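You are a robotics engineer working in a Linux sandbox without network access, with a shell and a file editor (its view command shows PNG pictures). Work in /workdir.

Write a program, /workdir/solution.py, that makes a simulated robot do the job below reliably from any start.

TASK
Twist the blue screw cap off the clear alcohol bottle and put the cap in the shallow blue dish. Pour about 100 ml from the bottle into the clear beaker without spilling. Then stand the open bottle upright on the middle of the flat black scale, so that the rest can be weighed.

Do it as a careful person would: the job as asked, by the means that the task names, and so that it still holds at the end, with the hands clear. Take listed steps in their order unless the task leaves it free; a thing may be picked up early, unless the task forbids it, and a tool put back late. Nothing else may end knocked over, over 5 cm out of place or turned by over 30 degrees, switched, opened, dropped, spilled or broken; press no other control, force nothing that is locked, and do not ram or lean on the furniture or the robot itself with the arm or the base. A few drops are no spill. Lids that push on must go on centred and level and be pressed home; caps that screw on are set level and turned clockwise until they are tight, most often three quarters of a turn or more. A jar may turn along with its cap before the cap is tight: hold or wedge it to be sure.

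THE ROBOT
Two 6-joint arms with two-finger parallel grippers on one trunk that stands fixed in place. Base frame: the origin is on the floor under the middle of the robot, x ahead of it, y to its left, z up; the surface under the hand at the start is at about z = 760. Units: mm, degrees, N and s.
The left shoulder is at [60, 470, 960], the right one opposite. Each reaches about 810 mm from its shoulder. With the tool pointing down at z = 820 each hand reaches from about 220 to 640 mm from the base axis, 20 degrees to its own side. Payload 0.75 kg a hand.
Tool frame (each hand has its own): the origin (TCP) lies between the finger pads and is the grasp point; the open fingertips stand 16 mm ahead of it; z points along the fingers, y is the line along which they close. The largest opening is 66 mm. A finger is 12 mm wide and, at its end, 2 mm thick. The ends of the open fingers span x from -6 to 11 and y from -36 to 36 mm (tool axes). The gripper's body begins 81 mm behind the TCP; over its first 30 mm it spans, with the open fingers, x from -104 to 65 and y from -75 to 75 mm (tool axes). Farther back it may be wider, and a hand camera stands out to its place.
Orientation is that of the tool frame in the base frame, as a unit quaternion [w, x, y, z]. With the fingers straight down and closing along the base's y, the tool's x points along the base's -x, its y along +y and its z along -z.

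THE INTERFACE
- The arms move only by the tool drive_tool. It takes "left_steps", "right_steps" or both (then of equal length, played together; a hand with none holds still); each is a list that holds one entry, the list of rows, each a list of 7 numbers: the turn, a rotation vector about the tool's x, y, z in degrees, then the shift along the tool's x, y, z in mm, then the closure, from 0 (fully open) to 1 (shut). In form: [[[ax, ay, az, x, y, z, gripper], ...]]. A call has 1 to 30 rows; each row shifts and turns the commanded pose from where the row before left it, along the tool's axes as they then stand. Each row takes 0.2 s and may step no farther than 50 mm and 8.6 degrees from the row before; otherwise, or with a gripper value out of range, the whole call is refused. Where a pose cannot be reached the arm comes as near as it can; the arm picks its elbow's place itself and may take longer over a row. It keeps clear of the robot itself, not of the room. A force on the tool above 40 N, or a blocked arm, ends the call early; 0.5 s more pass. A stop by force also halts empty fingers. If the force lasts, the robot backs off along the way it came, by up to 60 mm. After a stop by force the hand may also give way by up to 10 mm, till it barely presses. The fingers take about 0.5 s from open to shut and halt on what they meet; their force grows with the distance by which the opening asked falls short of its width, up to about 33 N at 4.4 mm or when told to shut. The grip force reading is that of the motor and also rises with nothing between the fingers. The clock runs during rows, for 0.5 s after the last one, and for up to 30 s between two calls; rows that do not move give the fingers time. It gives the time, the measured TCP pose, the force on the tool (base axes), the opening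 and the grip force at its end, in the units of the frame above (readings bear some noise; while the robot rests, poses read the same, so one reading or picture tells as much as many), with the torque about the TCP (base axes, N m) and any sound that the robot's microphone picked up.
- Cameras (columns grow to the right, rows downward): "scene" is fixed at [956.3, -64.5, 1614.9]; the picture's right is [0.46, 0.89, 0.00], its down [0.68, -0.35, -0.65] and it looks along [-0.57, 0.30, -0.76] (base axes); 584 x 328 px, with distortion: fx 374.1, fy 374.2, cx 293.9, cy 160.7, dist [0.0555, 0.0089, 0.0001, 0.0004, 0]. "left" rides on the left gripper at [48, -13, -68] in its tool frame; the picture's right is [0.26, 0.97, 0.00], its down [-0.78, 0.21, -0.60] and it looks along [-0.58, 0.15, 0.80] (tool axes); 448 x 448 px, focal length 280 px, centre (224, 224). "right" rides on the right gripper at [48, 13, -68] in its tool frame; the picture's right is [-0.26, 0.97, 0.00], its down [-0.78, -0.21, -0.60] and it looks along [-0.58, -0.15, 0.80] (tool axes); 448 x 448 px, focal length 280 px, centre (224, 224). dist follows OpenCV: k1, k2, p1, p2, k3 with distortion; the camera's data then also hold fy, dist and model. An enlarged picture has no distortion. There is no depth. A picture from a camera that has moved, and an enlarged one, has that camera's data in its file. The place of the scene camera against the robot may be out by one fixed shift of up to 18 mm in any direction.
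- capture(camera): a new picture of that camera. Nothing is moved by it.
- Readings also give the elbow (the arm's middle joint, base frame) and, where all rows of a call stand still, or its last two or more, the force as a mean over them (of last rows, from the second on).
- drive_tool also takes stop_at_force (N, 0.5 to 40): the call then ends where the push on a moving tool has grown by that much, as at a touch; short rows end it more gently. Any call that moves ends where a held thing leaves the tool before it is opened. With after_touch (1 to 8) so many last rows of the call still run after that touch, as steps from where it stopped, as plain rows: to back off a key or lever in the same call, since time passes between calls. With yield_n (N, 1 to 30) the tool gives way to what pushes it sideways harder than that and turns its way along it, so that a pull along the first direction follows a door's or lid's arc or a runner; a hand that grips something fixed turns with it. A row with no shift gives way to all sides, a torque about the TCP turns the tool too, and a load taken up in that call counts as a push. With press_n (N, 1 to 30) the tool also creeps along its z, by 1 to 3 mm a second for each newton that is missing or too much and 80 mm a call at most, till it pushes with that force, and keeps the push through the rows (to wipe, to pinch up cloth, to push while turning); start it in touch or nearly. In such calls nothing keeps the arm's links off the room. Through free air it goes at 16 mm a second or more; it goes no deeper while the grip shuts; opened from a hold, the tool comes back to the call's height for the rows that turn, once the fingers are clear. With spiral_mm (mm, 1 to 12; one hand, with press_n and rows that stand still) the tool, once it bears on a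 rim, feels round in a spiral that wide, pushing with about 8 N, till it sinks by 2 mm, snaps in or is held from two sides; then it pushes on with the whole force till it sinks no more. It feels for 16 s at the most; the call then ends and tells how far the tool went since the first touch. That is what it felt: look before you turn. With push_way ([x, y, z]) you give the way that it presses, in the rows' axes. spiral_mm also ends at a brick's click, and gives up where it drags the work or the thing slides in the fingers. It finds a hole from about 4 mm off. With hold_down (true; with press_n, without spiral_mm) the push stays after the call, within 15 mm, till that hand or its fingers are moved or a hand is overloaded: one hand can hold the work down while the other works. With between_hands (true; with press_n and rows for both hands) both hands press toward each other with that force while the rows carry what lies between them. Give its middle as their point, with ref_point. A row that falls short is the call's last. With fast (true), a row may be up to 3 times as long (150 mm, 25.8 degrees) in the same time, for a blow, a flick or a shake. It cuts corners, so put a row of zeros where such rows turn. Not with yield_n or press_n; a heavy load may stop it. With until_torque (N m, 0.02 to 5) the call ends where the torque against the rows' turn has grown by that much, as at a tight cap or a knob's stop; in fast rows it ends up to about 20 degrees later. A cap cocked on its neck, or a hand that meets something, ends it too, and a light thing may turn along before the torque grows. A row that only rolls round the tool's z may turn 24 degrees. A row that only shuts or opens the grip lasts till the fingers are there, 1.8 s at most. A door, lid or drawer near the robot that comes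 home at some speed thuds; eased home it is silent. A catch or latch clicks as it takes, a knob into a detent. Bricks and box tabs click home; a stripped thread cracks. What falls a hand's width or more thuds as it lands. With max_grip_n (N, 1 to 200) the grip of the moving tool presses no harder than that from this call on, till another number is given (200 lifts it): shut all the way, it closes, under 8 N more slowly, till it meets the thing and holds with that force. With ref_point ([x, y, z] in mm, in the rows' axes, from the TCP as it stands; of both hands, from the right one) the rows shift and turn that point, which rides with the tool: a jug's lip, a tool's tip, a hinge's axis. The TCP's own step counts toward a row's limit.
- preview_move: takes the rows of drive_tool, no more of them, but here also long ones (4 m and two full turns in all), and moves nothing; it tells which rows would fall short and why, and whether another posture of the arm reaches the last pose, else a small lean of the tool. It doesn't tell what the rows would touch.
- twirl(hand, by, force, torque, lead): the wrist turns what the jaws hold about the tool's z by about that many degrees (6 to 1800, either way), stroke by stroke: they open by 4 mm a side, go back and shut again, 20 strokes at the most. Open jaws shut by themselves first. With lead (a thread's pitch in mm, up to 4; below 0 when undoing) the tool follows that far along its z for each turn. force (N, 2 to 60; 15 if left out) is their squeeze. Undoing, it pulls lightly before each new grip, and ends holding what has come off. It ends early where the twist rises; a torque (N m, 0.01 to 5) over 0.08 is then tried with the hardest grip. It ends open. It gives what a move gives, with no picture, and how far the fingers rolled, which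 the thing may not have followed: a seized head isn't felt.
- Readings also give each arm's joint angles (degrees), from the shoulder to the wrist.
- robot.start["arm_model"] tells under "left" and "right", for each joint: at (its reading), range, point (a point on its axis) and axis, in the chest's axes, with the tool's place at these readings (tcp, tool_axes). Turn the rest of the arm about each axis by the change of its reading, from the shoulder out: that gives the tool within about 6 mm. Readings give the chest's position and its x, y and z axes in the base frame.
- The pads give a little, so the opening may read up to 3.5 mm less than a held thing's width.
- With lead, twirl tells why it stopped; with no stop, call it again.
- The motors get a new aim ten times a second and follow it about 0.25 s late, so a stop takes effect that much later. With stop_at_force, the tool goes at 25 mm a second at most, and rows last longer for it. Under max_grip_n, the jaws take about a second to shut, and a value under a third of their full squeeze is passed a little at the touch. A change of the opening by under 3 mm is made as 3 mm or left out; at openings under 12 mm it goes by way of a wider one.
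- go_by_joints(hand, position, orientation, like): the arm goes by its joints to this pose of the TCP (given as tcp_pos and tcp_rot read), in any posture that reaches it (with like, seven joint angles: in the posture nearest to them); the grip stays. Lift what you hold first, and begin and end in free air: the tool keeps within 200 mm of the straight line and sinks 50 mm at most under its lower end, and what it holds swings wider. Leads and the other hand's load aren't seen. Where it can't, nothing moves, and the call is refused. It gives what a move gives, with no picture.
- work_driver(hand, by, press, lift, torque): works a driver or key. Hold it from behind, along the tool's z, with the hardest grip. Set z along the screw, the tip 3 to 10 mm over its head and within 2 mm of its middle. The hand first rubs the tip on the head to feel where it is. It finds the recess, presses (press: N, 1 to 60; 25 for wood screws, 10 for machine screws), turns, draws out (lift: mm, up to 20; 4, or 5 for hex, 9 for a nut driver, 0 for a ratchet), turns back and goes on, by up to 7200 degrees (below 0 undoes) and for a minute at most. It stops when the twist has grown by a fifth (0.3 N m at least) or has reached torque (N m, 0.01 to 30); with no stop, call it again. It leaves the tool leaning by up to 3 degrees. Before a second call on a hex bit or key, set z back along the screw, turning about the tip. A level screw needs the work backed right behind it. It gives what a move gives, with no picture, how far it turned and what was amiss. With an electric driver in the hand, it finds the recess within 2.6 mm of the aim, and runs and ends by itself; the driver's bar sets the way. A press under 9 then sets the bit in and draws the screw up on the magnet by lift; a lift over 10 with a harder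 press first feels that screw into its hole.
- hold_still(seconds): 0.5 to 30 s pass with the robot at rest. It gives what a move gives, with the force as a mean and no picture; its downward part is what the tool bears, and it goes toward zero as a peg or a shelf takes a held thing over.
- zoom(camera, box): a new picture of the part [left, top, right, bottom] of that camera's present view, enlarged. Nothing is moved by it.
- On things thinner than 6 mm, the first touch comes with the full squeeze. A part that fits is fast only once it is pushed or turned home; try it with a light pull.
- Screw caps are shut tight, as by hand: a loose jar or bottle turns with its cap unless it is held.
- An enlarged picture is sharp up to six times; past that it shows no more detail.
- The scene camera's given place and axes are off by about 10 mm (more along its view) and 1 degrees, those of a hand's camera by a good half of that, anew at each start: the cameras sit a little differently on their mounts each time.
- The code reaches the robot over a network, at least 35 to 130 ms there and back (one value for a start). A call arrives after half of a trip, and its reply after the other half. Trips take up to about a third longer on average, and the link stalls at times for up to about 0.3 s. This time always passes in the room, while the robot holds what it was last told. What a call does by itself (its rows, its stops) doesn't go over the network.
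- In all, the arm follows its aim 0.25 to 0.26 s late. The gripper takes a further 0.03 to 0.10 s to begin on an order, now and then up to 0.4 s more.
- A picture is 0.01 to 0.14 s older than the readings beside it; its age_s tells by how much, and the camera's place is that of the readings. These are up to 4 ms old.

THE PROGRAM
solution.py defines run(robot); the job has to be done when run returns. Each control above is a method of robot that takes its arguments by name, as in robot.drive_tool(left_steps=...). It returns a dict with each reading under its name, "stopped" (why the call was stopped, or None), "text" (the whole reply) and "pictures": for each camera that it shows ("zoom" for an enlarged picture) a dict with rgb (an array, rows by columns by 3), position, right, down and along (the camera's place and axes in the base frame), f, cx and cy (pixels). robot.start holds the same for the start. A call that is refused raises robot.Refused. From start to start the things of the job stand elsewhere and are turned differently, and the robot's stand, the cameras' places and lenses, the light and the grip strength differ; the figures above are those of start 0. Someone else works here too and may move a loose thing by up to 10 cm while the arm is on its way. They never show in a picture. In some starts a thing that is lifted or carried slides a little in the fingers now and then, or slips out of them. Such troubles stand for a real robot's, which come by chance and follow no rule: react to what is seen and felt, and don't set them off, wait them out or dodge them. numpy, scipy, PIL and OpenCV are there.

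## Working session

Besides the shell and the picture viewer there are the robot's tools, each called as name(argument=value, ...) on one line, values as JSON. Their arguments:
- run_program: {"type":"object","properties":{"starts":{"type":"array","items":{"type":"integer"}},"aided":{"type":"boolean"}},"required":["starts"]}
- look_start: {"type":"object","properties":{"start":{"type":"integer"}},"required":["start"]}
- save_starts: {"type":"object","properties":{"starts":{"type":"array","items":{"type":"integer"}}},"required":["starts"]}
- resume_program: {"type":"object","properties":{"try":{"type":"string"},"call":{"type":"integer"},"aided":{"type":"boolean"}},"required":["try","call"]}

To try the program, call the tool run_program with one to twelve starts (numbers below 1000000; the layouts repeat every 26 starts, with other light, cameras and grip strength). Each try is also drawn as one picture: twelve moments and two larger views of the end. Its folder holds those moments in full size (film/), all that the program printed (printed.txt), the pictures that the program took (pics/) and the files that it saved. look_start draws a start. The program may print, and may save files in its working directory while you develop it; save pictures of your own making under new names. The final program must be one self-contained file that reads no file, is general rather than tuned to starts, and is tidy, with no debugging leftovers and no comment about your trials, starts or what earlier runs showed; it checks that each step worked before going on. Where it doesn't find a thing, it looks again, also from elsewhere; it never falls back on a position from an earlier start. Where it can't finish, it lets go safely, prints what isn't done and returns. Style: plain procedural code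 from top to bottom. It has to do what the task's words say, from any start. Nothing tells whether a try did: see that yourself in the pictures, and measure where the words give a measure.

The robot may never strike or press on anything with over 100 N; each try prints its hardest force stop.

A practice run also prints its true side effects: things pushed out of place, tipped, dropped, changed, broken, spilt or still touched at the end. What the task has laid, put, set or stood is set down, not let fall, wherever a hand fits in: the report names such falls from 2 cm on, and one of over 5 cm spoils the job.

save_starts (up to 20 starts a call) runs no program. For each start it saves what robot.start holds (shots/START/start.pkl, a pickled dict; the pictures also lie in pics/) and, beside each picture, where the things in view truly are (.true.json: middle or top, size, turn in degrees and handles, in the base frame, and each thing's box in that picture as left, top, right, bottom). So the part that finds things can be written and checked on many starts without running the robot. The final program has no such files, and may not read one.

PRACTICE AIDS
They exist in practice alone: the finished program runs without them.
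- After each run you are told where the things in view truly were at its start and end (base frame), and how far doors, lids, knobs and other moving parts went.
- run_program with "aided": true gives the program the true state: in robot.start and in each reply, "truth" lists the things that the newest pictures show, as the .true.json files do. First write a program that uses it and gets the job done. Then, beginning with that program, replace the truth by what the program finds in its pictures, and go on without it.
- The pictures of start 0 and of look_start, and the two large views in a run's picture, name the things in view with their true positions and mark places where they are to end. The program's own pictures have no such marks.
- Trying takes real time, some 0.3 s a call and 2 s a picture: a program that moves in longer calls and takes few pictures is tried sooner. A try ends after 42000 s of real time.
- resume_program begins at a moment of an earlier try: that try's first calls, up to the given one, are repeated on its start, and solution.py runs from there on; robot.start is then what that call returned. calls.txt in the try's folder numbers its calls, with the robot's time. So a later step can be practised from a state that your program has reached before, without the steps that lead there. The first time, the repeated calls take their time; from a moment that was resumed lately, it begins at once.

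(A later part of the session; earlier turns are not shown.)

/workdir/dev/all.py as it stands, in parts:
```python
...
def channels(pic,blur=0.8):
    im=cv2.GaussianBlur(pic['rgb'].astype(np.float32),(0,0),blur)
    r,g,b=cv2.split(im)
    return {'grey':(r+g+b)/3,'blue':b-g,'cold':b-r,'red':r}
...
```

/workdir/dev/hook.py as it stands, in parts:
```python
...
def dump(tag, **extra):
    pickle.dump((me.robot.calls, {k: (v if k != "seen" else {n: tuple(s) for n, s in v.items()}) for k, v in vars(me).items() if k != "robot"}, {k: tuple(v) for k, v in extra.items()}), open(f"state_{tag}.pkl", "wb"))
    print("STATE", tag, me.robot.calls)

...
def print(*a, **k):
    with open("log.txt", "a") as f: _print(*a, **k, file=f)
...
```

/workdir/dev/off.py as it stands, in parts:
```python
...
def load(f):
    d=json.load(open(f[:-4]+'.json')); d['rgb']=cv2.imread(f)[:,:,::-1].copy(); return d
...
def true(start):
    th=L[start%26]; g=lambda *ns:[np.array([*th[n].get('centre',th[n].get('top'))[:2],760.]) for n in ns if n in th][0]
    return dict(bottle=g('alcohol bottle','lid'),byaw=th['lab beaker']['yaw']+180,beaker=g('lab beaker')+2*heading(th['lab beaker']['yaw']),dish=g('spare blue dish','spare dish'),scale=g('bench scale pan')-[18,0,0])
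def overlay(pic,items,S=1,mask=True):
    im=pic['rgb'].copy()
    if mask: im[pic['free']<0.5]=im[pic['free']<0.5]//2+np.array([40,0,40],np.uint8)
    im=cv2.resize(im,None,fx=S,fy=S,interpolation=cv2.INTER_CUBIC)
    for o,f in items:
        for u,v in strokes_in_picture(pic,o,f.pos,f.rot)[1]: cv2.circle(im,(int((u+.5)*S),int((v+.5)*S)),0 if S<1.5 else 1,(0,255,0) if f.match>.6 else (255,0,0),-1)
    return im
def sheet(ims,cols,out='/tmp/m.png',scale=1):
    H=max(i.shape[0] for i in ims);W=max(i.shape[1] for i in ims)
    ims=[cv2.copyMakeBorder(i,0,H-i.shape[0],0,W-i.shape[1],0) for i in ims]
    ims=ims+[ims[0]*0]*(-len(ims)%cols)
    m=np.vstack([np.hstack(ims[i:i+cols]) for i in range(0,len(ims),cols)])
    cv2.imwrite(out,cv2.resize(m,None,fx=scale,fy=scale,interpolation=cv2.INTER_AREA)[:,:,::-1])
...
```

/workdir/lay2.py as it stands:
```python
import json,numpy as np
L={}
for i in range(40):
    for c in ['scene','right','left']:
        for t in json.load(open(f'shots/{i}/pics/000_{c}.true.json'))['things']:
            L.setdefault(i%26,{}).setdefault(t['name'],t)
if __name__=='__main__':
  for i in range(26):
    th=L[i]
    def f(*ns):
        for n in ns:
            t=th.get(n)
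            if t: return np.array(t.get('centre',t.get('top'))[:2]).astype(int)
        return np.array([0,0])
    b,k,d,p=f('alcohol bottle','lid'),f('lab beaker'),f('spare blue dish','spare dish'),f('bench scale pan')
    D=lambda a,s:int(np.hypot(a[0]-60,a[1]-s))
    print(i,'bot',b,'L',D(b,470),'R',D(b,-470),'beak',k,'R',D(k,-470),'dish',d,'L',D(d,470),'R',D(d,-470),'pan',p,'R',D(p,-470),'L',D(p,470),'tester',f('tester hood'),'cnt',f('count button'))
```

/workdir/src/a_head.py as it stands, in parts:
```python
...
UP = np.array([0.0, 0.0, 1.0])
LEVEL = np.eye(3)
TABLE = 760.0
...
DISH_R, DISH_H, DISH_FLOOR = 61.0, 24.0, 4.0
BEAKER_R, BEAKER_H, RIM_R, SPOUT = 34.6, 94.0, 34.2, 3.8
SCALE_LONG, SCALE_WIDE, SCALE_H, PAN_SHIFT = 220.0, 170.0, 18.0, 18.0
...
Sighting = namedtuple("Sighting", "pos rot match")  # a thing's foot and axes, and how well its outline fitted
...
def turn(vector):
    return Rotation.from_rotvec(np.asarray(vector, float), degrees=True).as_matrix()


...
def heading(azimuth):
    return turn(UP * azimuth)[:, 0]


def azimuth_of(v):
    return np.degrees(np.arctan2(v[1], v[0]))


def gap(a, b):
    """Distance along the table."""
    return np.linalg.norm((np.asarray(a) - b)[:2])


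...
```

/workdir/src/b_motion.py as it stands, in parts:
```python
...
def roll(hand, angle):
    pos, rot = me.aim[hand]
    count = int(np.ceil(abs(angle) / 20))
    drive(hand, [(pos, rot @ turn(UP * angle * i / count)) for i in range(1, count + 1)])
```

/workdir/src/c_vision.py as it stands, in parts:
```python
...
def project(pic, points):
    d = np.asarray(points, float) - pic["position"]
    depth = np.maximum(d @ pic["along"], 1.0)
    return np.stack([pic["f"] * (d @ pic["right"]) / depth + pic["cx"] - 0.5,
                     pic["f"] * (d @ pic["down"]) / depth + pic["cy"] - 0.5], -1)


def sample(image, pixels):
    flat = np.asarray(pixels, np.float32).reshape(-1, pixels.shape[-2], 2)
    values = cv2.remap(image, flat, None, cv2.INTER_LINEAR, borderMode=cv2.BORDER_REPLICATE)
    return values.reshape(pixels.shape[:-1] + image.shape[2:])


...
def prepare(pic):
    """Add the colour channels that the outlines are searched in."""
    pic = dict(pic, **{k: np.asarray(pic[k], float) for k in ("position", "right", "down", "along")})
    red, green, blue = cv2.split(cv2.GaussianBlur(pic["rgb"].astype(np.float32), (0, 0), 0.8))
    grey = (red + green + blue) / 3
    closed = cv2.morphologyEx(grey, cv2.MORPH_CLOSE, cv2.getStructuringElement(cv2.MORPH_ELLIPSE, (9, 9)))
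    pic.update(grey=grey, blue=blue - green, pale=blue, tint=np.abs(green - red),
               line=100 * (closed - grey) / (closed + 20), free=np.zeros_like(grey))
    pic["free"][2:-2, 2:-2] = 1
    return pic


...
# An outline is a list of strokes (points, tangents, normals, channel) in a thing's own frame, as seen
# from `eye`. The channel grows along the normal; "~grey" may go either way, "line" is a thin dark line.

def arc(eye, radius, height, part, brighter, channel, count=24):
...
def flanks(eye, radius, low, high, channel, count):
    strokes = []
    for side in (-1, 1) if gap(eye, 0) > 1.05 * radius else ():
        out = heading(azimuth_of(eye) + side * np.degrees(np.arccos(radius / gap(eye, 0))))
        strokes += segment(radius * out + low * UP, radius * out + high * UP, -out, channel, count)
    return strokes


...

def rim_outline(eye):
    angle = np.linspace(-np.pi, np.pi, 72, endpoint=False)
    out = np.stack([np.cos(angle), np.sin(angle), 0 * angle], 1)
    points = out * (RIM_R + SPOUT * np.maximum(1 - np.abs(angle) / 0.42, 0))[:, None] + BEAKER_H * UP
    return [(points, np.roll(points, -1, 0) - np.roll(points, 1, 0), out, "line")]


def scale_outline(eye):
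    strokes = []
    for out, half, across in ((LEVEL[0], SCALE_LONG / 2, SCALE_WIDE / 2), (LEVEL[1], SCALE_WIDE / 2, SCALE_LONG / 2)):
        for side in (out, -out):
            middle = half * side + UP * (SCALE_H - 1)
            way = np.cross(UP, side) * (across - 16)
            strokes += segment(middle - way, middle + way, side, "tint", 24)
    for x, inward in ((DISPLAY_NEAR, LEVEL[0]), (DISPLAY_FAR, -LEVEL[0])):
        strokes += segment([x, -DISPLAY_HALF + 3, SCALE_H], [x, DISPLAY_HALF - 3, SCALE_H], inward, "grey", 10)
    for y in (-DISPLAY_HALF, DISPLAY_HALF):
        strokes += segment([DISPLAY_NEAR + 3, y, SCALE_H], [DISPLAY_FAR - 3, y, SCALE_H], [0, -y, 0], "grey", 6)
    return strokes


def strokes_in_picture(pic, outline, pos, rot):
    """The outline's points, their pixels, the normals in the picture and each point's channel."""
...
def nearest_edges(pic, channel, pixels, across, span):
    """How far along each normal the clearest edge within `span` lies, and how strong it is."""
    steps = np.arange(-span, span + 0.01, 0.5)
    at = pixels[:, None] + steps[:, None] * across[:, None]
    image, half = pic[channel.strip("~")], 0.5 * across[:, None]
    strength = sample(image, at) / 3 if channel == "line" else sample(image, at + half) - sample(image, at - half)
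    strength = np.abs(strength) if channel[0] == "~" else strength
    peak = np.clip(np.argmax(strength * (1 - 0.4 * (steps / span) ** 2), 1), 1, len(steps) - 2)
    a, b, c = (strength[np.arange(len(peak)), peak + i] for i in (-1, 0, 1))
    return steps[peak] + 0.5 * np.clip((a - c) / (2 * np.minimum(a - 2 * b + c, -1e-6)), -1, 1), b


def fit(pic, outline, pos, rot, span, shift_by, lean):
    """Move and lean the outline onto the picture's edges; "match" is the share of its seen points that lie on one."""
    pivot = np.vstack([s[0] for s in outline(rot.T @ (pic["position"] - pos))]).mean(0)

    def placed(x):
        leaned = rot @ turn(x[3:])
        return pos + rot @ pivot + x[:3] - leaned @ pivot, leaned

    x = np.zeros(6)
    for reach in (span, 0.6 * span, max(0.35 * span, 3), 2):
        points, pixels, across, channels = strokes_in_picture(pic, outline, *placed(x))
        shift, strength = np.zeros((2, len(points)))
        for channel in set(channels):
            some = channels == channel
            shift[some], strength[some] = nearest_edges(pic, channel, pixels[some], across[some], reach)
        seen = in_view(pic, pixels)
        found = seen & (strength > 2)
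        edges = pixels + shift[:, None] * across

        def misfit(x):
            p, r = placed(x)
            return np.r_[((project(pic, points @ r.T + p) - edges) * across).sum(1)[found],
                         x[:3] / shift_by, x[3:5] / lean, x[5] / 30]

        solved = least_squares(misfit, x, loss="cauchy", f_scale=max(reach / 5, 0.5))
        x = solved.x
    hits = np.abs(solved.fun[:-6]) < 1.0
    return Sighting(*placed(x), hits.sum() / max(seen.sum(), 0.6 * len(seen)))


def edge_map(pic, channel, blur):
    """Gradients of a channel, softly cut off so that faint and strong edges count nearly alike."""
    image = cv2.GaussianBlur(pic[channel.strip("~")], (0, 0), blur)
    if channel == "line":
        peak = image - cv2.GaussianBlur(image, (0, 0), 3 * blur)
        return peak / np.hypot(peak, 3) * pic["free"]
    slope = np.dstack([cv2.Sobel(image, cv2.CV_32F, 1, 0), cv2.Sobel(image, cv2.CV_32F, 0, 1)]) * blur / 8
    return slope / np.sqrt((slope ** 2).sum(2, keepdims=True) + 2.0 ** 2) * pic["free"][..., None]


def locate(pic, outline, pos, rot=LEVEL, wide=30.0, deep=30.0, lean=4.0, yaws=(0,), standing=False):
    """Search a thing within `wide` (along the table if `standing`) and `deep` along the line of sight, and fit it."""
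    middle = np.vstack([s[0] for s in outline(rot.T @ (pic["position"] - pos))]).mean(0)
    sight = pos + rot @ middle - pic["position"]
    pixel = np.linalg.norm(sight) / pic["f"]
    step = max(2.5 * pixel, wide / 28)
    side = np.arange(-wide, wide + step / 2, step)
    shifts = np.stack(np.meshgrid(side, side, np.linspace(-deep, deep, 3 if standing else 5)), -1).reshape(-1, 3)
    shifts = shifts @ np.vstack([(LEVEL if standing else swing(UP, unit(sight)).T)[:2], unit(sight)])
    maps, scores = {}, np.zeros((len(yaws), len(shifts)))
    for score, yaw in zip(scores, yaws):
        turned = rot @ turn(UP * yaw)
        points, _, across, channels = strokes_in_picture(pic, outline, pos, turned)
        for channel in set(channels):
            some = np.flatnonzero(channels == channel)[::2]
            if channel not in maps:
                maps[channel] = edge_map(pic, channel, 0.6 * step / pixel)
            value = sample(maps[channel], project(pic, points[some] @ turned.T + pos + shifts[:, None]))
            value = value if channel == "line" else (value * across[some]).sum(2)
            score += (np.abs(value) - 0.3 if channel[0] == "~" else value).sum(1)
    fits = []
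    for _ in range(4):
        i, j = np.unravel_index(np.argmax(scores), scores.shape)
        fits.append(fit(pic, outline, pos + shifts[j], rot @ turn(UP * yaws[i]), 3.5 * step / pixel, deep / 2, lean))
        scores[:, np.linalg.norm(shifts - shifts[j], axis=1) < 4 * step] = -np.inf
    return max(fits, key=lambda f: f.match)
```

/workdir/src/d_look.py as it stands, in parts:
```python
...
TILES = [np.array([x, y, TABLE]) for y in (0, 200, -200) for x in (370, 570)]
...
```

View /tmp/m.png

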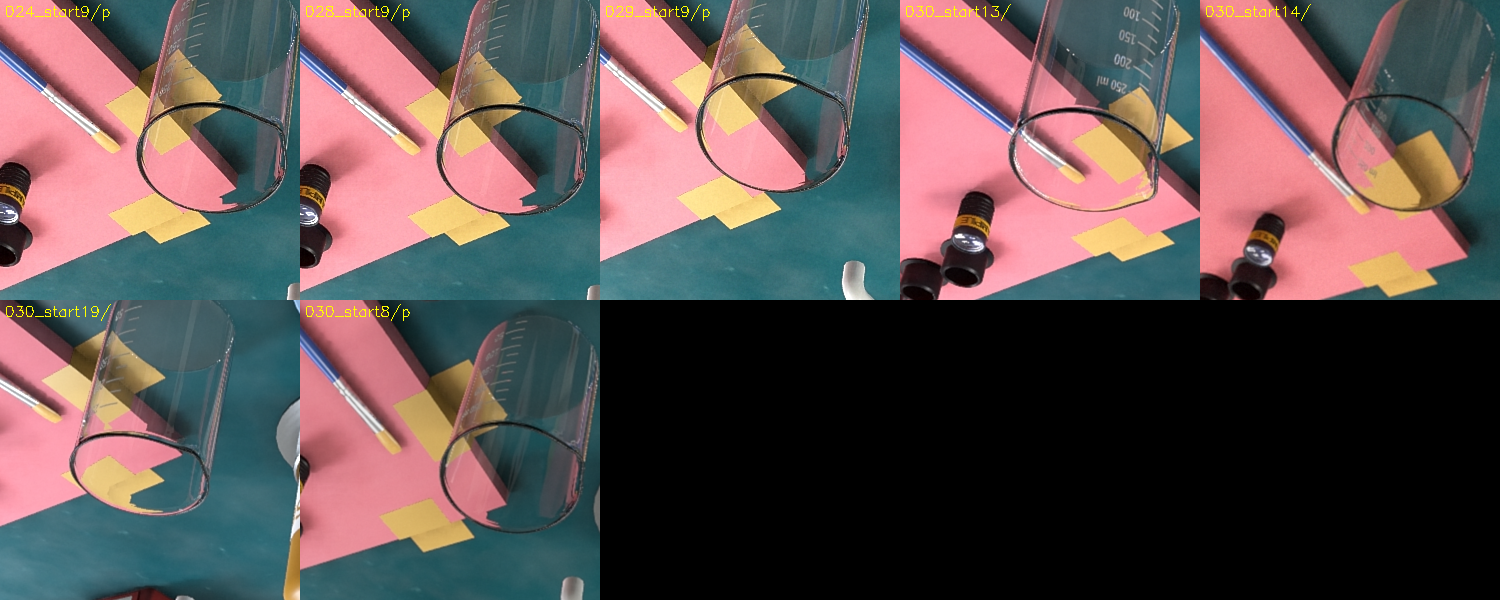

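```bash
cd /workdir && cat > /tmp/t2.py <<'E'
exec(open('/workdir/dev/off.py').read())
import pickle
items=pickle.load(open('/tmp/beak.pkl','rb'))
# watch-pose pictures
for r in ('029_start9','030_start13','030_start14'):
    st=int(r.split('start')[1]); T=true(st)
    for f in sorted(glob.glob('runs/'+r+'/pics/*zoom.png')):
        d=json.load(open(f[:-4]+'.json'))
        if 880<d['position'][2]<1020 and np.linalg.norm(np.array(d['position'])-T['beaker']-UP*94)<330: items.append((f,st)); break
pickle.dump(items,open('/tmp/beak2.pkl','wb'))
def full(eye):
    return rim_outline(eye)+arc(eye,33.5,1.5,"back","in","grey",24)+arc(eye,33.5,1.0,"front","in","grey",16)+flanks(eye,BEAKER_R,12,84,"~grey",12)
ims=[]
for f,st in items[2:]:
    pic=prepare(load(f)); T=true(st)
    s=locate(pic,rim_outline,T['beaker'],LEVEL,40,25,2,range(0,360,30),standing=True)
    pts,pix,across,ch=strokes_in_picture(pic,full,s.pos,s.rot)
    ppm=pic['f']/np.linalg.norm(s.pos+UP*50-pic['position'])
    out=[]
    for nm,sl,c in (('floor back',slice(72,96),'grey'),('floor front',slice(96,112),'grey'),('fl1',slice(112,124),'~grey'),('fl2',slice(124,136),'~grey')):
        sh,stg=nearest_edges(pic,c,pix[sl],across[sl],4*ppm); out.append(f"{nm} {np.median(sh)/ppm:.1f}±{np.median(abs(sh-np.median(sh)))/ppm:.1f} s{np.median(stg):.1f}")
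    print(f[5:17],f"m={s.match:.2f} ppm={ppm:.1f}",s.rot[:2,2]*57.3,*out,sep=' | ')
    im=overlay(pic,[(full,s)],2); c=(2*project(pic,s.pos+UP*50)).astype(int); h=int(150*ppm); c=np.clip(c,h,896-h) if h<448 else np.array([448,448]); h=min(h,448)
    ims.append(cv2.resize(im[c[1]-h:c[1]+h,c[0]-h:c[0]+h],(400,400),interpolation=cv2.INTER_AREA))
sheet(ims,4)
E
python3 /tmp/t2.py
```

```text
029_start9/p | m=0.90 ppm=1.9 | [-0.4  3.5] | floor back -2.5±1.0 s6.6 | floor front -3.8±0.2 s12.2 | fl1 -0.3±0.6 s23.3 | fl2 -0.6±0.2 s35.0
030_start13/ | m=0.89 ppm=1.9 | [0.4 3.7] | floor back 0.1±3.2 s9.9 | floor front -2.0±0.6 s9.3 | fl1 0.7±0.4 s18.0 | fl2 0.5±0.3 s27.3
030_start14/ | m=0.89 ppm=1.8 | [-3.6  0.7] | floor back -0.7±1.6 s3.8 | floor front -2.6±1.3 s5.8 | fl1 -1.4±0.4 s12.9 | fl2 0.1±0.3 s24.5
030_start19/ | m=0.54 ppm=1.8 | [0.2 3.7] | floor back -1.9±1.9 s8.0 | floor front -1.9±0.3 s7.0 | fl1 0.3±0.4 s17.4 | fl2 1.0±0.2 s27.0
030_start8/p | m=0.94 ppm=1.7 | [-3.3 -0. ] | floor back -1.1±2.0 s9.4 | floor front 0.2±2.2 s6.9 | fl1 -1.3±0.4 s16.5 | fl2 -0.1±0.8 s21.7
029_start9/p | m=0.51 ppm=3.0 | [2.2 0.5] | floor back -1.1±1.0 s15.3 | floor front 2.5±0.6 s6.0 | fl1 1.4±0.4 s18.4 | fl2 1.3±0.2 s28.1
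030_start13/ | m=0.62 ppm=1.7 | [ 3.2 -1. ] | floor back -1.6±2.4 s13.6 | floor front 1.6±1.5 s1.0 | fl1 2.8±0.4 s12.5 | fl2 0.1±0.2 s19.6
030_start14/ | m=0.61 ppm=1.8 | [ 1.3 -1.2] | floor back -1.7±1.4 s2.4 | floor front 0.3±1.4 s1.1 | fl1 -0.4±1.1 s14.1 | fl2 -0.3±1.8 s1.7
```

View /tmp/m.png

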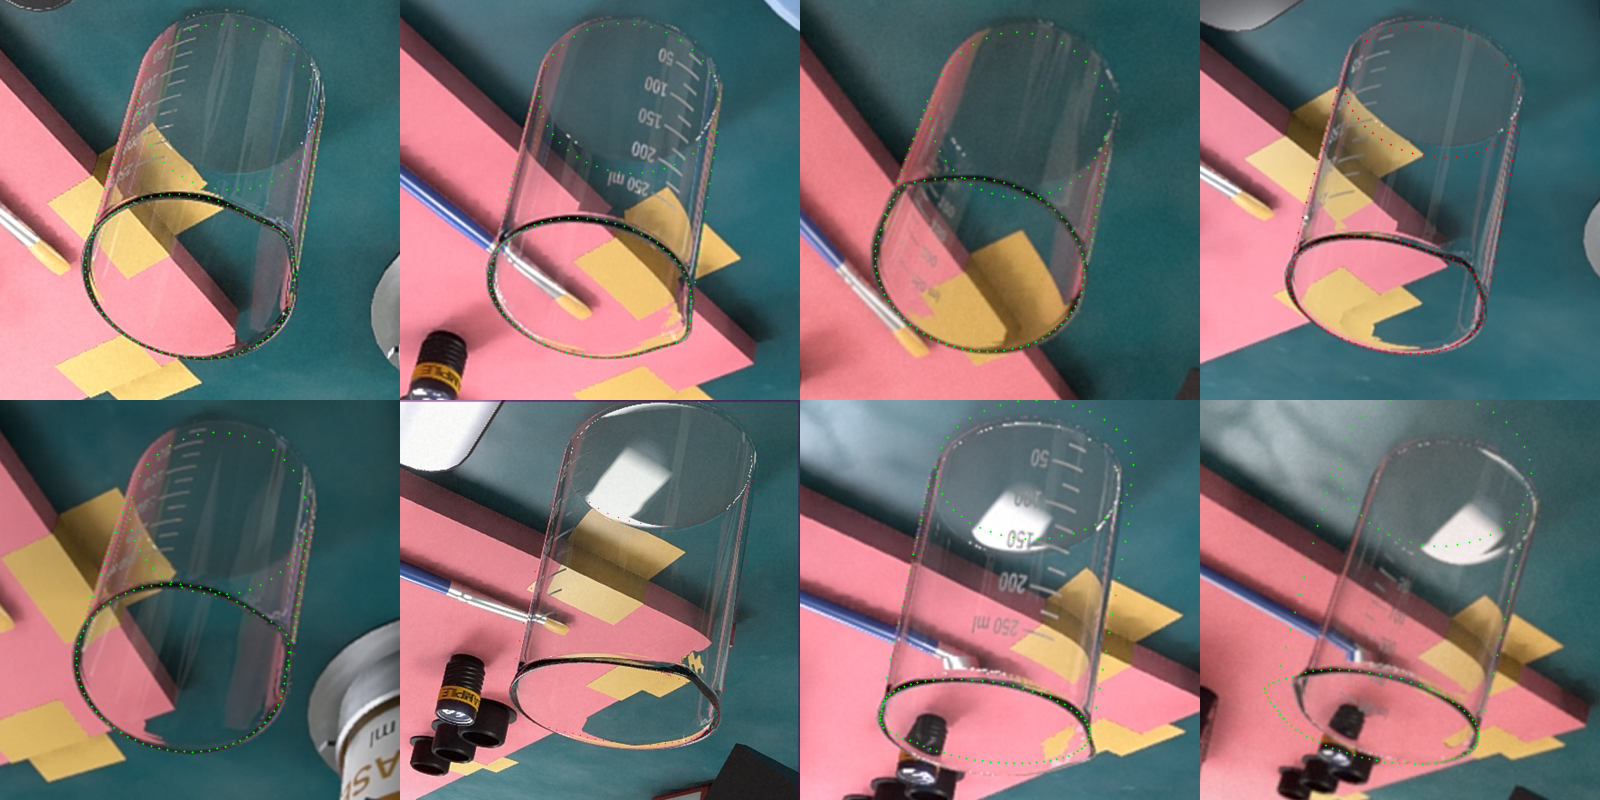

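```bash
cd /workdir && cat > /tmp/t3.py <<'E'
exec(open('/workdir/dev/off.py').read())
import pickle
items=pickle.load(open('/tmp/beak2.pkl','rb'))
ims=[];ims2=[]
for f,st in [items[i] for i in (5,8,9)]:
    pic=prepare(load(f)); T=true(st)
    rgb=cv2.GaussianBlur(pic['rgb'].astype(np.float32),(0,0),0.7)
    med=cv2.medianBlur(pic['rgb'],9).astype(np.float32)
    th=100*np.linalg.norm(rgb-med,axis=2)/1.73/(med.mean(2)+20)
    s=locate(pic,rim_outline,T['beaker'],LEVEL,25,15,2,range(0,360,30),standing=True)
    c=project(pic,s.pos+UP*50).astype(int); h=125; c=np.clip(c,h,448-h)
    crop=lambda a: cv2.resize(a[c[1]-h:c[1]+h,c[0]-h:c[0]+h],(500,500),interpolation=cv2.INTER_CUBIC)[::-1,::-1]
    ims.append(crop(pic['rgb'])); ims2.append(crop(np.dstack([np.clip(th*12,0,255).astype(np.uint8)]*3)))
sheet(ims+ims2,3)
E
python3 /tmp/t3.py
```

```text
(no output)
```

View /tmp/m.png

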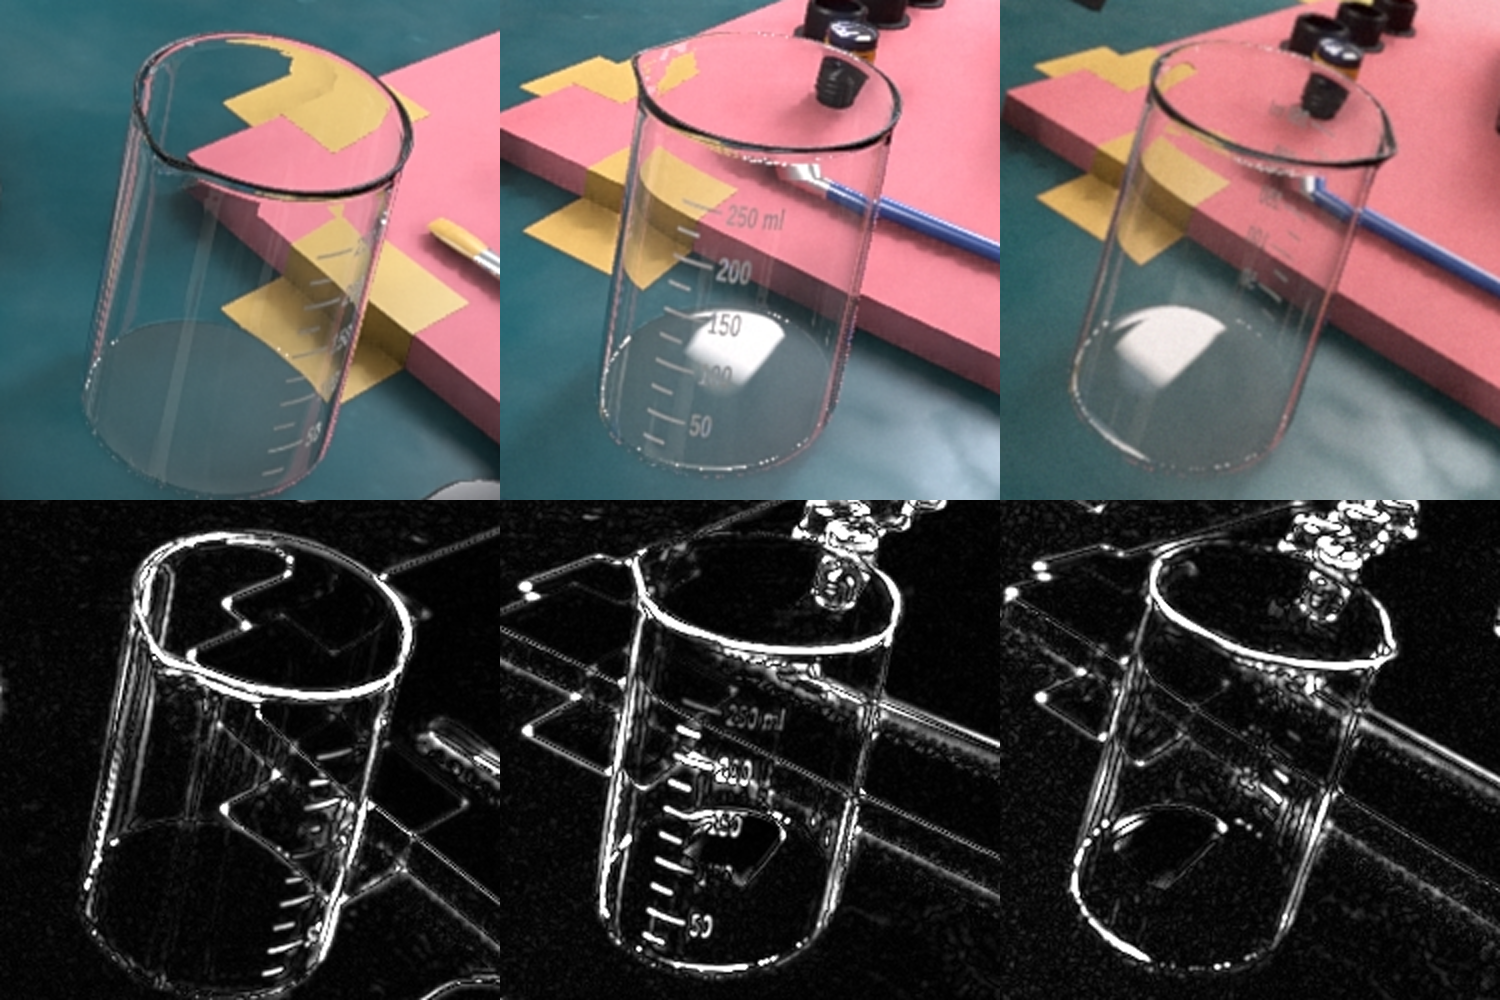

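```bash
cd /workdir && cp -r src src_bak1 && python3 - <<'E'
p='src/c_vision.py'; s=open(p).read()
s=s.replace('''    closed = cv2.morphologyEx(grey, cv2.MORPH_CLOSE, cv2.getStructuringElement(cv2.MORPH_ELLIPSE, (9, 9)))
    pic.update(grey=grey, blue=blue - green, pale=blue, tint=np.abs(green - red),
               line=100 * (closed - grey) / (closed + 20), free=np.zeros_like(grey))
''','''    broad = cv2.medianBlur(np.ascontiguousarray(pic["rgb"], np.uint8), 9).astype(np.float32)
    fine = 58 * np.linalg.norm(cv2.merge([red, green, blue]) - broad, axis=2) / (broad.mean(2) + 20)
    pic.update(grey=grey, blue=blue - green, pale=blue, tint=np.abs(green - red),
               glass=cv2.GaussianBlur(4 * np.sqrt(fine), (0, 0), 1.2), free=np.zeros_like(grey))
''')
s=s.replace('"line" is a thin dark line','"glass" is a thin streak')
old=s[s.index('def rim_outline'):s.index('def scale_outline')]
new='''def beaker_outline(eye):
    """The rim with its spout, whose far side shows only from steeply above, the wall and the foot."""
    angle = np.linspace(-np.pi, np.pi, 72, endpoint=False)
    out = np.stack([np.cos(angle), np.sin(angle), 0 * angle], 1)
    rim = out * (RIM_R + SPOUT * np.maximum(1 - np.abs(angle) / 0.42, 0))[:, None] + BEAKER_H * UP
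    shows = (out @ heading(azimuth_of(eye)) > -0.45) | (eye[2] - BEAKER_H > 0.75 * gap(eye, 0))
    return ([(rim[shows], (np.roll(rim, -1, 0) - np.roll(rim, 1, 0))[shows], out[shows], "glass")]
            + flanks(eye, BEAKER_R, 5, BEAKER_H - 12, "glass", 16) + arc(eye, BEAKER_R - 1, 1, "front", "in", "glass", 16))


'''
s=s.replace(old,new)
s=s.replace('''    strength = sample(image, at) / 3 if channel == "line" else sample(image, at + half) - sample(image, at - half)
''','''    if channel == "glass":
        strength = sample(image, at) - (sample(image, at + 9 * half) + sample(image, at - 9 * half)) / 2
        strength = cv2.blur(strength, (1, 3)) * 1.5
    else:
        strength = sample(image, at + half) - sample(image, at - half)
''')
s=s.replace('''    if channel == "line":
        peak = image - cv2.GaussianBlur(image, (0, 0), 3 * blur)
        return peak / np.hypot(peak, 3) * pic["free"]''','''    if channel == "glass":
        peak = image - cv2.GaussianBlur(image, (0, 0), 3 * blur)
        return peak / np.hypot(peak, 1) * pic["free"]''')
s=s.replace('value if channel == "line"','value if channel == "glass"')
open(p,'w').write(s)
for p in ('src/d_look.py','src/e_steps.py'):
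    s=open(p).read().replace('rim_outline','beaker_outline'); open(p,'w').write(s)
p='src/a_head.py'; s=open(p).read().replace("34.6, 94.0, 34.2, 3.8","33.5, 94.0, 34.2, 3.8"); open(p,'w').write(s)
E
cat > /tmp/t4.py <<'E'
exec(open('/workdir/dev/off.py').read())
import pickle
items=pickle.load(open('/tmp/beak2.pkl','rb'))
ims=[]
for f,st in items[2:]:
    pic=prepare(load(f)); T=true(st)
    s=locate(pic,beaker_outline,T['beaker'],LEVEL,40,25,2,range(0,360,30),standing=True)
    ppm=pic['f']/np.linalg.norm(s.pos+UP*50-pic['position'])
    print(f[5:17],f"m={s.match:.2f} ppm={ppm:.1f}",s.pos-T['beaker'],s.rot[:2,2]*57.3,round(azimuth_of(s.rot[:,0])),round(T['byaw']))
    im=overlay(pic,[(beaker_outline,s)],2); c=(2*project(pic,s.pos+UP*50)).astype(int); h=int(150*ppm); c=np.clip(c,h,896-h) if h<448 else np.array([448,448]); h=min(h,448)
    ims.append(cv2.resize(im[c[1]-h:c[1]+h,c[0]-h:c[0]+h],(330,330),interpolation=cv2.INTER_AREA))
sheet(ims,4)
# false hits in start 19's search
for f in sorted(glob.glob('runs/030_start19/pics/*zoom.png'))[-8:]:
    pic=prepare(load(f)); ray=pic['along']+pic['right']*(224-pic['cx'])/pic['f']+pic['down']*(224-pic['cy'])/pic['f']
    c=pic['position']+ray*(854-pic['position'][2])/ray[2]-UP*94
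    s=locate(pic,beaker_outline,c,LEVEL,115,25,2,range(0,360,30),standing=True)
    print(f[-12:],f"m={s.match:.2f}",s.pos,s.rot[:2,2]*57.3, 'TRUE' if gap(s.pos,true(19)['beaker'])<40 else '')
E
python3 /tmp/t4.py
```

```text
029_start9/p m=0.85 ppm=2.0 [-9.8  4.5  7.3] [1.3 1.7] 87 90
030_start13/ m=0.69 ppm=2.0 [-9.6  6.6 12.6] [2.4 2.5] 134 21
030_start14/ m=0.71 ppm=1.8 [12.2  7.2 -5.9] [-2.4 -1.7] 179 185
030_start19/ m=0.68 ppm=1.8 [  4.4 -25.1  -8.5] [ 3.5 -0.3] 80 90
030_start8/p m=0.82 ppm=1.8 [ 5.4  8.7 -0.8] [-0.8 -1.6] -69 90
029_start9/p m=0.78 ppm=2.9 [2.4 1.3 4.1] [1.5 1.6] 92 90
030_start13/ m=0.65 ppm=1.6 [-1.   3.1  7.3] [2.  1.7] 65 21
030_start14/ m=0.74 ppm=1.6 [ -5.   -7.6 -15.8] [-2.3 -1.8] 175 185
035_zoom.png m=0.67 [ 597.9 -241.5  755.4] [2.9 0.2] TRUE
038_zoom.png m=0.63 [396.6  18.8 779.6] [2.4 1. ] 
042_zoom.png m=0.68 [395.3  17.  763. ] [1.8 1.7] 
045_zoom.png m=0.46 [561.8 -31.5 781.3] [-4.4  5.6] 
049_zoom.png m=0.38 [510.2 293.6 678.1] [-1.5 -1.8] 
052_zoom.png m=0.32 [562.5 242.9 772.1] [5. 1.] 
055_zoom.png m=0.37 [ 339.4 -190.2  755.7] [-3.5 -3.9] 
059_zoom.png m=0.82 [ 595.1 -241.7  756.5] [2.  2.5] TRUE
```

View /tmp/m.png

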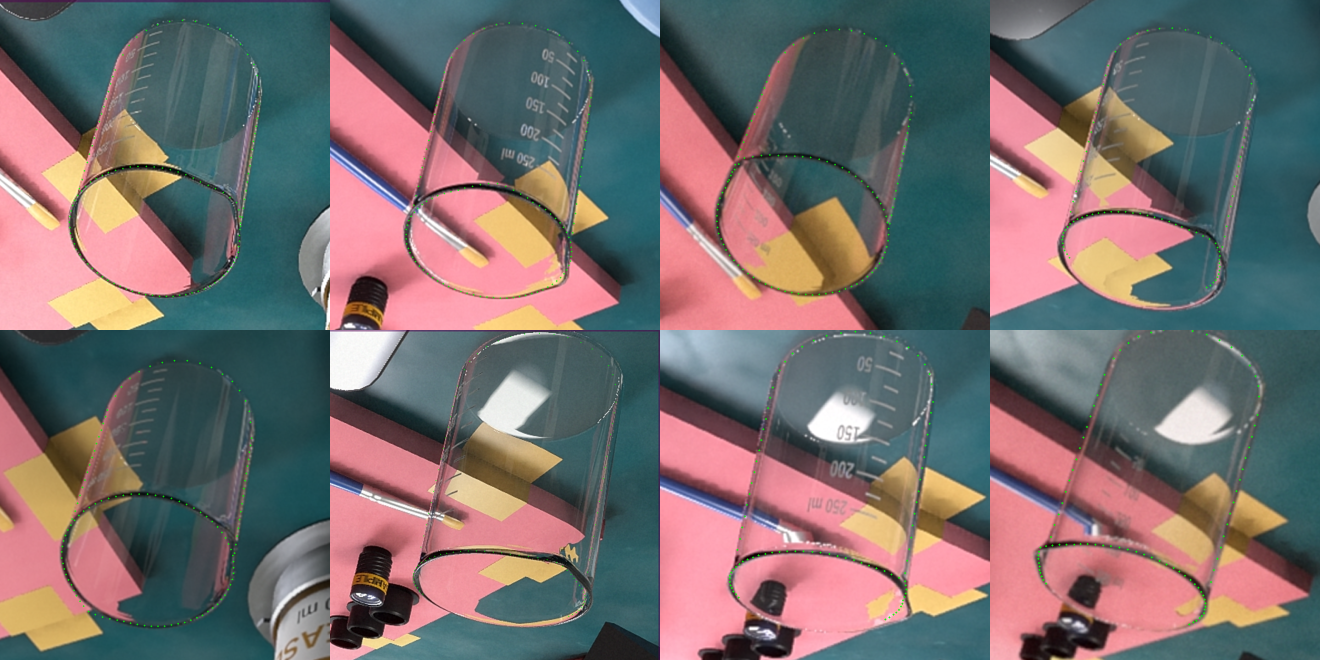

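```bash
cd /workdir && cat > /tmp/t5.py <<'E'
exec(open('/workdir/dev/off.py').read())
import pickle
print({k:v for k,v in L[9]['lab beaker'].items() if k in('size','centre','yaw')})
items=pickle.load(open('/tmp/beak2.pkl','rb'))[1:]
P=dict(rim=34.2,rh=94.,wall=33.5,fr=32.5,fh=1.,sp=3.8,sw=0.42,sd=0.)
def outl(eye):
    angle=np.linspace(-np.pi,np.pi,72,endpoint=False); out=np.stack([np.cos(angle),np.sin(angle),0*angle],1)
    b=np.maximum(1-np.abs(angle)/P['sw'],0)[:,None]
    rim=out*(P['rim']+P['sp']*b)+(P['rh']+P['sd']*b)*UP
    shows=(out@heading(azimuth_of(eye))>-0.45)|(eye[2]-94>0.75*gap(eye,0))
    return [(rim[shows],(np.roll(rim,-1,0)-np.roll(rim,1,0))[shows],out[shows],"glass")]+flanks(eye,P['wall'],5,82,"glass",16)+arc(eye,P['fr'],P['fh'],"front","in","glass",16)
data=[]
for f,st in items:
    pic=prepare(load(f)); T=true(st)
    s=locate(pic,outl,T['beaker'],turn(UP*T['byaw']),40,25,2,(0,),standing=True); data.append([pic,s])
def score():
    tot=[]
    for d in data:
        s=fit(d[0],outl,d[1].pos,d[1].rot,4,10,2)
        pts,pix,ac,ch=strokes_in_picture(d[0],outl,s.pos,s.rot); g=d[0]['glass']
        v=sample(g,pix[None])[0]-(sample(g,(pix+4.5*ac)[None])[0]+sample(g,(pix-4.5*ac)[None])[0])/2
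        tot.append((np.tanh(v/3).mean(),s.match))
    return np.array(tot)
best=score()[:,0].mean(); print(best)
for it in range(3):
    for k,stp in (('rim',.4),('wall',.4),('fr',.6),('fh',.8),('sp',.6),('sw',.08),('sd',.7),('rh',.7)):
        if k=='rh': continue
        for sg in (1,-1):
            while True:
                P[k]+=sg*stp; v=score()[:,0].mean()
                if v>best: best=v
                else: P[k]-=sg*stp; break
    print(P,best)
np.set_printoptions(precision=2); print(score().T)
E
time python3 /tmp/t5.py
```

```text
{'centre': [584.0, -118.0, 807.0], 'size': [75.0, 71.0, 95.0], 'yaw': -90.0}
0.7909992469681634
{'rim': 34.6, 'rh': 94.0, 'wall': 33.5, 'fr': 33.7, 'fh': 1.8, 'sp': 3.7999999999999994, 'sw': 0.42, 'sd': -0.7} 0.7973126305474175
{'rim': 34.2, 'rh': 94.0, 'wall': 33.5, 'fr': 33.7, 'fh': 1.8, 'sp': 3.7999999999999994, 'sw': 0.42, 'sd': -0.7} 0.8037971721755134
{'rim': 34.2, 'rh': 94.0, 'wall': 33.5, 'fr': 33.7, 'fh': 1.8, 'sp': 3.7999999999999994, 'sw': 0.42, 'sd': -0.7} 0.8037971721755134
[[0.91 0.87 0.75 0.78 0.73 0.87 0.72 0.79 0.82]
 [0.87 0.86 0.78 0.72 0.72 0.84 0.77 0.64 0.69]]
real	0m12.193s
user	0m12.244s
sys	0m0.144s
```

```bash
cd /workdir && python3 - <<'E'
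p='src/c_vision.py'; s=open(p).read()
s=s.replace('hits = np.abs(solved.fun[:-6]) < 1.0','hits = np.abs(solved.fun[:-6]) < np.where(channels[found] == "glass", 1.5, 1.0)')
s=s.replace('arc(eye, BEAKER_R - 1, 1, "front", "in", "glass", 16)','arc(eye, BEAKER_R, 1.8, "front", "in", "glass", 16)')
open(p,'w').write(s)
E
cat > /tmp/t6.py <<'E'
exec(open('/workdir/dev/off.py').read())
for r in sorted(glob.glob('runs/021_*')+glob.glob('runs/030_*')):
    st=int(r.split('start')[1]); T=true(st); out=[]
    fs=[f for f in sorted(glob.glob(r+'/pics/*zoom.png')) if json.load(open(f[:-4]+'.json'))['position'][2]>1250]
    fs=fs[6:12] if r.startswith('runs/030') else fs[:6]
    for f,tile in zip(fs,TILES):
        pic=prepare(load(f))
        s=locate(pic,beaker_outline,tile,LEVEL,115,25,0.5,(0,),standing=True)
        if abs(s.pos[2]-TABLE)>55 or s.rot[2,2]<0.985: continue
        sight=s.pos-pic['position']; p=s.pos-sight*(s.pos[2]-TABLE)/sight[2]
        out.append((s.match,'T' if gap(p,T['beaker'])<45 else 'b' if gap(p,T['bottle'])<45 else 'f'))
    print(r,' '.join(f"{k}{m:.2f}" for m,k in sorted(out)[::-1]), f"ppm {pic['f']/np.linalg.norm(pic['position']-tile):.2f}")
E
python3 /tmp/t6.py; python3 /tmp/t4.py | cut -c1-80
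```

```text
runs/021_start1 T0.93 b0.75 f0.60 f0.47 f0.47 ppm 0.66
runs/021_start12 f0.74 f0.48 f0.40 f0.33 f0.32 ppm 0.55
runs/021_start16 b0.66 f0.33 f0.21 ppm 0.98
runs/021_start2 b0.87 b0.53 f0.49 f0.42 f0.38 ppm 1.08
runs/021_start20 T0.80 T0.76 b0.70 b0.61 f0.33 ppm 0.98
runs/021_start25 T0.82 b0.55 f0.38 f0.25 ppm 1.00
runs/021_start29 f0.78 f0.50 f0.41 f0.40 ppm 0.83
runs/021_start3 b0.75 b0.43 f0.38 f0.35 f0.26 ppm 0.70
runs/021_start5 T0.78 b0.78 b0.68 f0.53 f0.37 f0.34 ppm 0.73
runs/021_start9 T0.76 T0.68 f0.57 f0.48 f0.40 ppm 0.54
runs/030_start13 T0.88 b0.77 b0.75 b0.72 ppm 0.91
runs/030_start14 T0.80 T0.79 f0.36 ppm 0.89
runs/030_start19 T0.72 b0.63 f0.55 f0.38 f0.35 f0.31 ppm 0.92
runs/030_start8 T0.80 f0.78 f0.47 f0.47 ppm 0.92
029_start9/p m=0.92 ppm=2.0 [-9.6  4.2  7.3] [1.2 2. ] 87 90
030_start13/ m=0.82 ppm=2.0 [-8.1  5.  11.5] [1.7 3.1] 80 21
030_start14/ m=0.84 ppm=1.8 [13.3  6.3 -6.7] [-2.9 -1.5] 179 185
030_start19/ m=0.82 ppm=1.8 [  5.  -25.6  -8.9] [ 3.4 -0.3] 80 90
030_start8/p m=0.94 ppm=1.8 [ 6.5  7.9 -1.7] [-1.1 -1.3] -72 90
029_start9/p m=0.85 ppm=2.9 [2.7 0.6 3.2] [1.8 1.2] 89 90
030_start13/ m=0.84 ppm=1.6 [0.1 1.3 6.9] [1.7 2.1] 66 21
030_start14/ m=0.91 ppm=1.6 [ -4.5  -8.  -15.7] [-2.6 -1.6] 176 185
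035_zoom.png m=0.83 [ 600.6 -245.2  751.8] [ 3.3 -0. ] TRUE
038_zoom.png m=0.82 [396.7  18.8 779.8] [2.4 1. ] 
042_zoom.png m=0.76 [395.9  16.5 763.1] [1.4 1.9] 
045_zoom.png m=0.57 [689.3 -16.4 783.1] [-3.   3.1] 
049_zoom.png m=0.33 [428.6 262.2 771.3] [-12.6   1.3] 
052_zoom.png m=0.38 [550.8 243.5 798.7] [-3.4  1. ] 
055_zoom.png m=0.47 [ 339.6 -191.7  754.9] [-3.8 -3.2] 
059_zoom.png m=0.94 [ 595.1 -241.3  757.6] [1.6 2.8] TRUE
```

```bash
cd /workdir && cat > /tmp/t7.py <<'E'
exec(open('/workdir/dev/off.py').read())
ims=[]
for st in (12,16,2,29,3):
    r=f'runs/021_start{st}'; T=true(st)
    fs=[f for f in sorted(glob.glob(r+'/pics/*zoom.png')) if json.load(open(f[:-4]+'.json'))['position'][2]>1250]
    best=min(fs,key=lambda f: np.abs(project(prepare(load(f)),T['beaker']+UP*50)-[292,164]).max())
    pic=prepare(load(best))
    s=locate(pic,beaker_outline,T['beaker'],LEVEL,40,25,0.5,(0,),standing=True)
    s2=locate(pic,beaker_outline,TILES[5],LEVEL,115,25,0.5,(0,),standing=True)
    print(st,len(fs),fs.index(best),s.match,s.pos-T['beaker'],'|',s2.match,s2.pos-T['beaker'])
    c=project(pic,s.pos+UP*50).astype(int); c=np.clip(c,70,[584-70,328-70])
    ims.append(overlay(pic,[(beaker_outline,s)],2)[2*c[1]-140:2*c[1]+140,2*c[0]-140:2*c[0]+140])
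sheet(ims,5)
E
python3 /tmp/t7.py
```

```text
12 6 3 0.9 [ -7.3 -25.5  20.7] | 0.8666666666666667 [ -7.5 -25.8  20.5]
16 6 3 0.9 [-26.5 -11.6   4.4] | 0.8916666666666667 [-26.5 -11.3   3.9]
2 6 3 0.8583333333333333 [-1.4 26.6 -7.7] | 0.8666666666666667 [-1.8 28.  -9.5]
29 6 3 0.7333333333333333 [-11.8  13.7  33.4] | 0.725 [-11.2  13.8  34.4]
3 6 3 0.9416666666666667 [ 8.8 -1.9  1.8] | 0.9416666666666667 [ 8.9 -2.   1.8]
```

View /tmp/m.png

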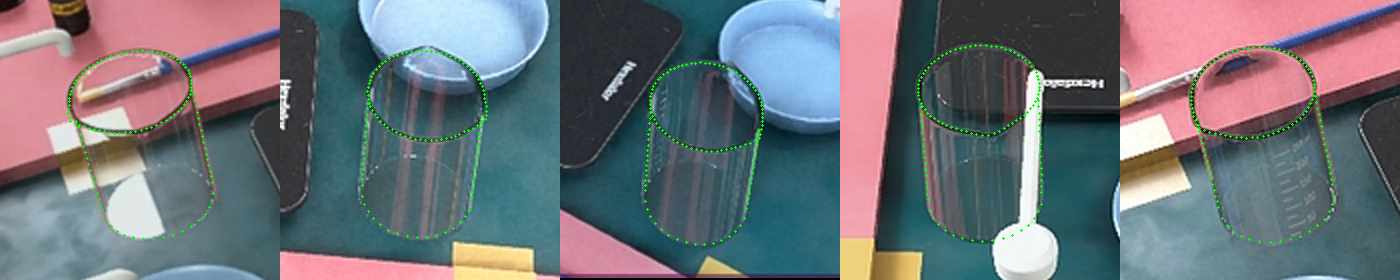

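```bash
cd /workdir && cat > dev/lv.py <<'E'
exec(open('/workdir/dev/off.py').read())
import pickle
def halve(p):
    q=dict(p); q['rgb']=cv2.resize(p['rgb'],None,fx=.6,fy=.6,interpolation=cv2.INTER_AREA); k=q['rgb'].shape[0]/448
    for a in ('f','cx','cy'): q[a]=p[a]*k
    return q
def pours():
    for r in ('029_start9','030_start13','030_start14'):
        b,data=pickle.load(open(f'runs/{r}/pour.pkl','rb')); b=Sighting(**b)
        s=locate(prepare(halve(data[0][2])),beaker_outline,b.pos,b.rot,20,25,2,range(0,360,30))
        yield r,s,[(t,tm,prepare(p)) for t,tm,p in data]
HS=np.arange(-4,60,0.4)
def wall(pic,beaker,side,r=32.6,half=55,n=56):
    az=azimuth_of(beaker.rot.T@(pic['position']-beaker.pos))+side+np.linspace(-half,half,n)
    ring=r*np.stack([np.cos(np.radians(az)),np.sin(np.radians(az)),0*az],1)
    return sample(pic['rgb'].astype(np.float32),project(pic,(ring+HS[:,None,None]*UP)@beaker.rot.T+beaker.pos))
E
cat > /tmp/t8.py <<'E'
exec(open('/workdir/dev/lv.py').read())
rows=[]
for r,b,data in pours():
    print(r,b.match,b.pos,b.rot[:2,2]*57.3)
    for side in (180,0):
        row=[]
        for i in (0,10,12,14,16,18,19,20,21,22,23,24):
            w=wall(data[i][2],b,side)[::-1].astype(np.uint8); w=cv2.resize(w,(120,200),interpolation=cv2.INTER_CUBIC)
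            for h in range(0,60,10): y=int((60-h)/64*200); w[y,:6]=(255,255,0)
            row.append(w)
        rows.append(np.hstack(row))
sheet(rows,1)
E
python3 /tmp/t8.py
```

```text
029_start9 0.8352941176470589 [ 585.1 -127.1  766.9] [1.5 1.5]
030_start13 0.8181818181818182 [ 577.5 -191.9  767.8] [2.2 2.1]
030_start14 0.9230769230769231 [522.6 -76.5 753. ] [-2.6 -1.5]
```

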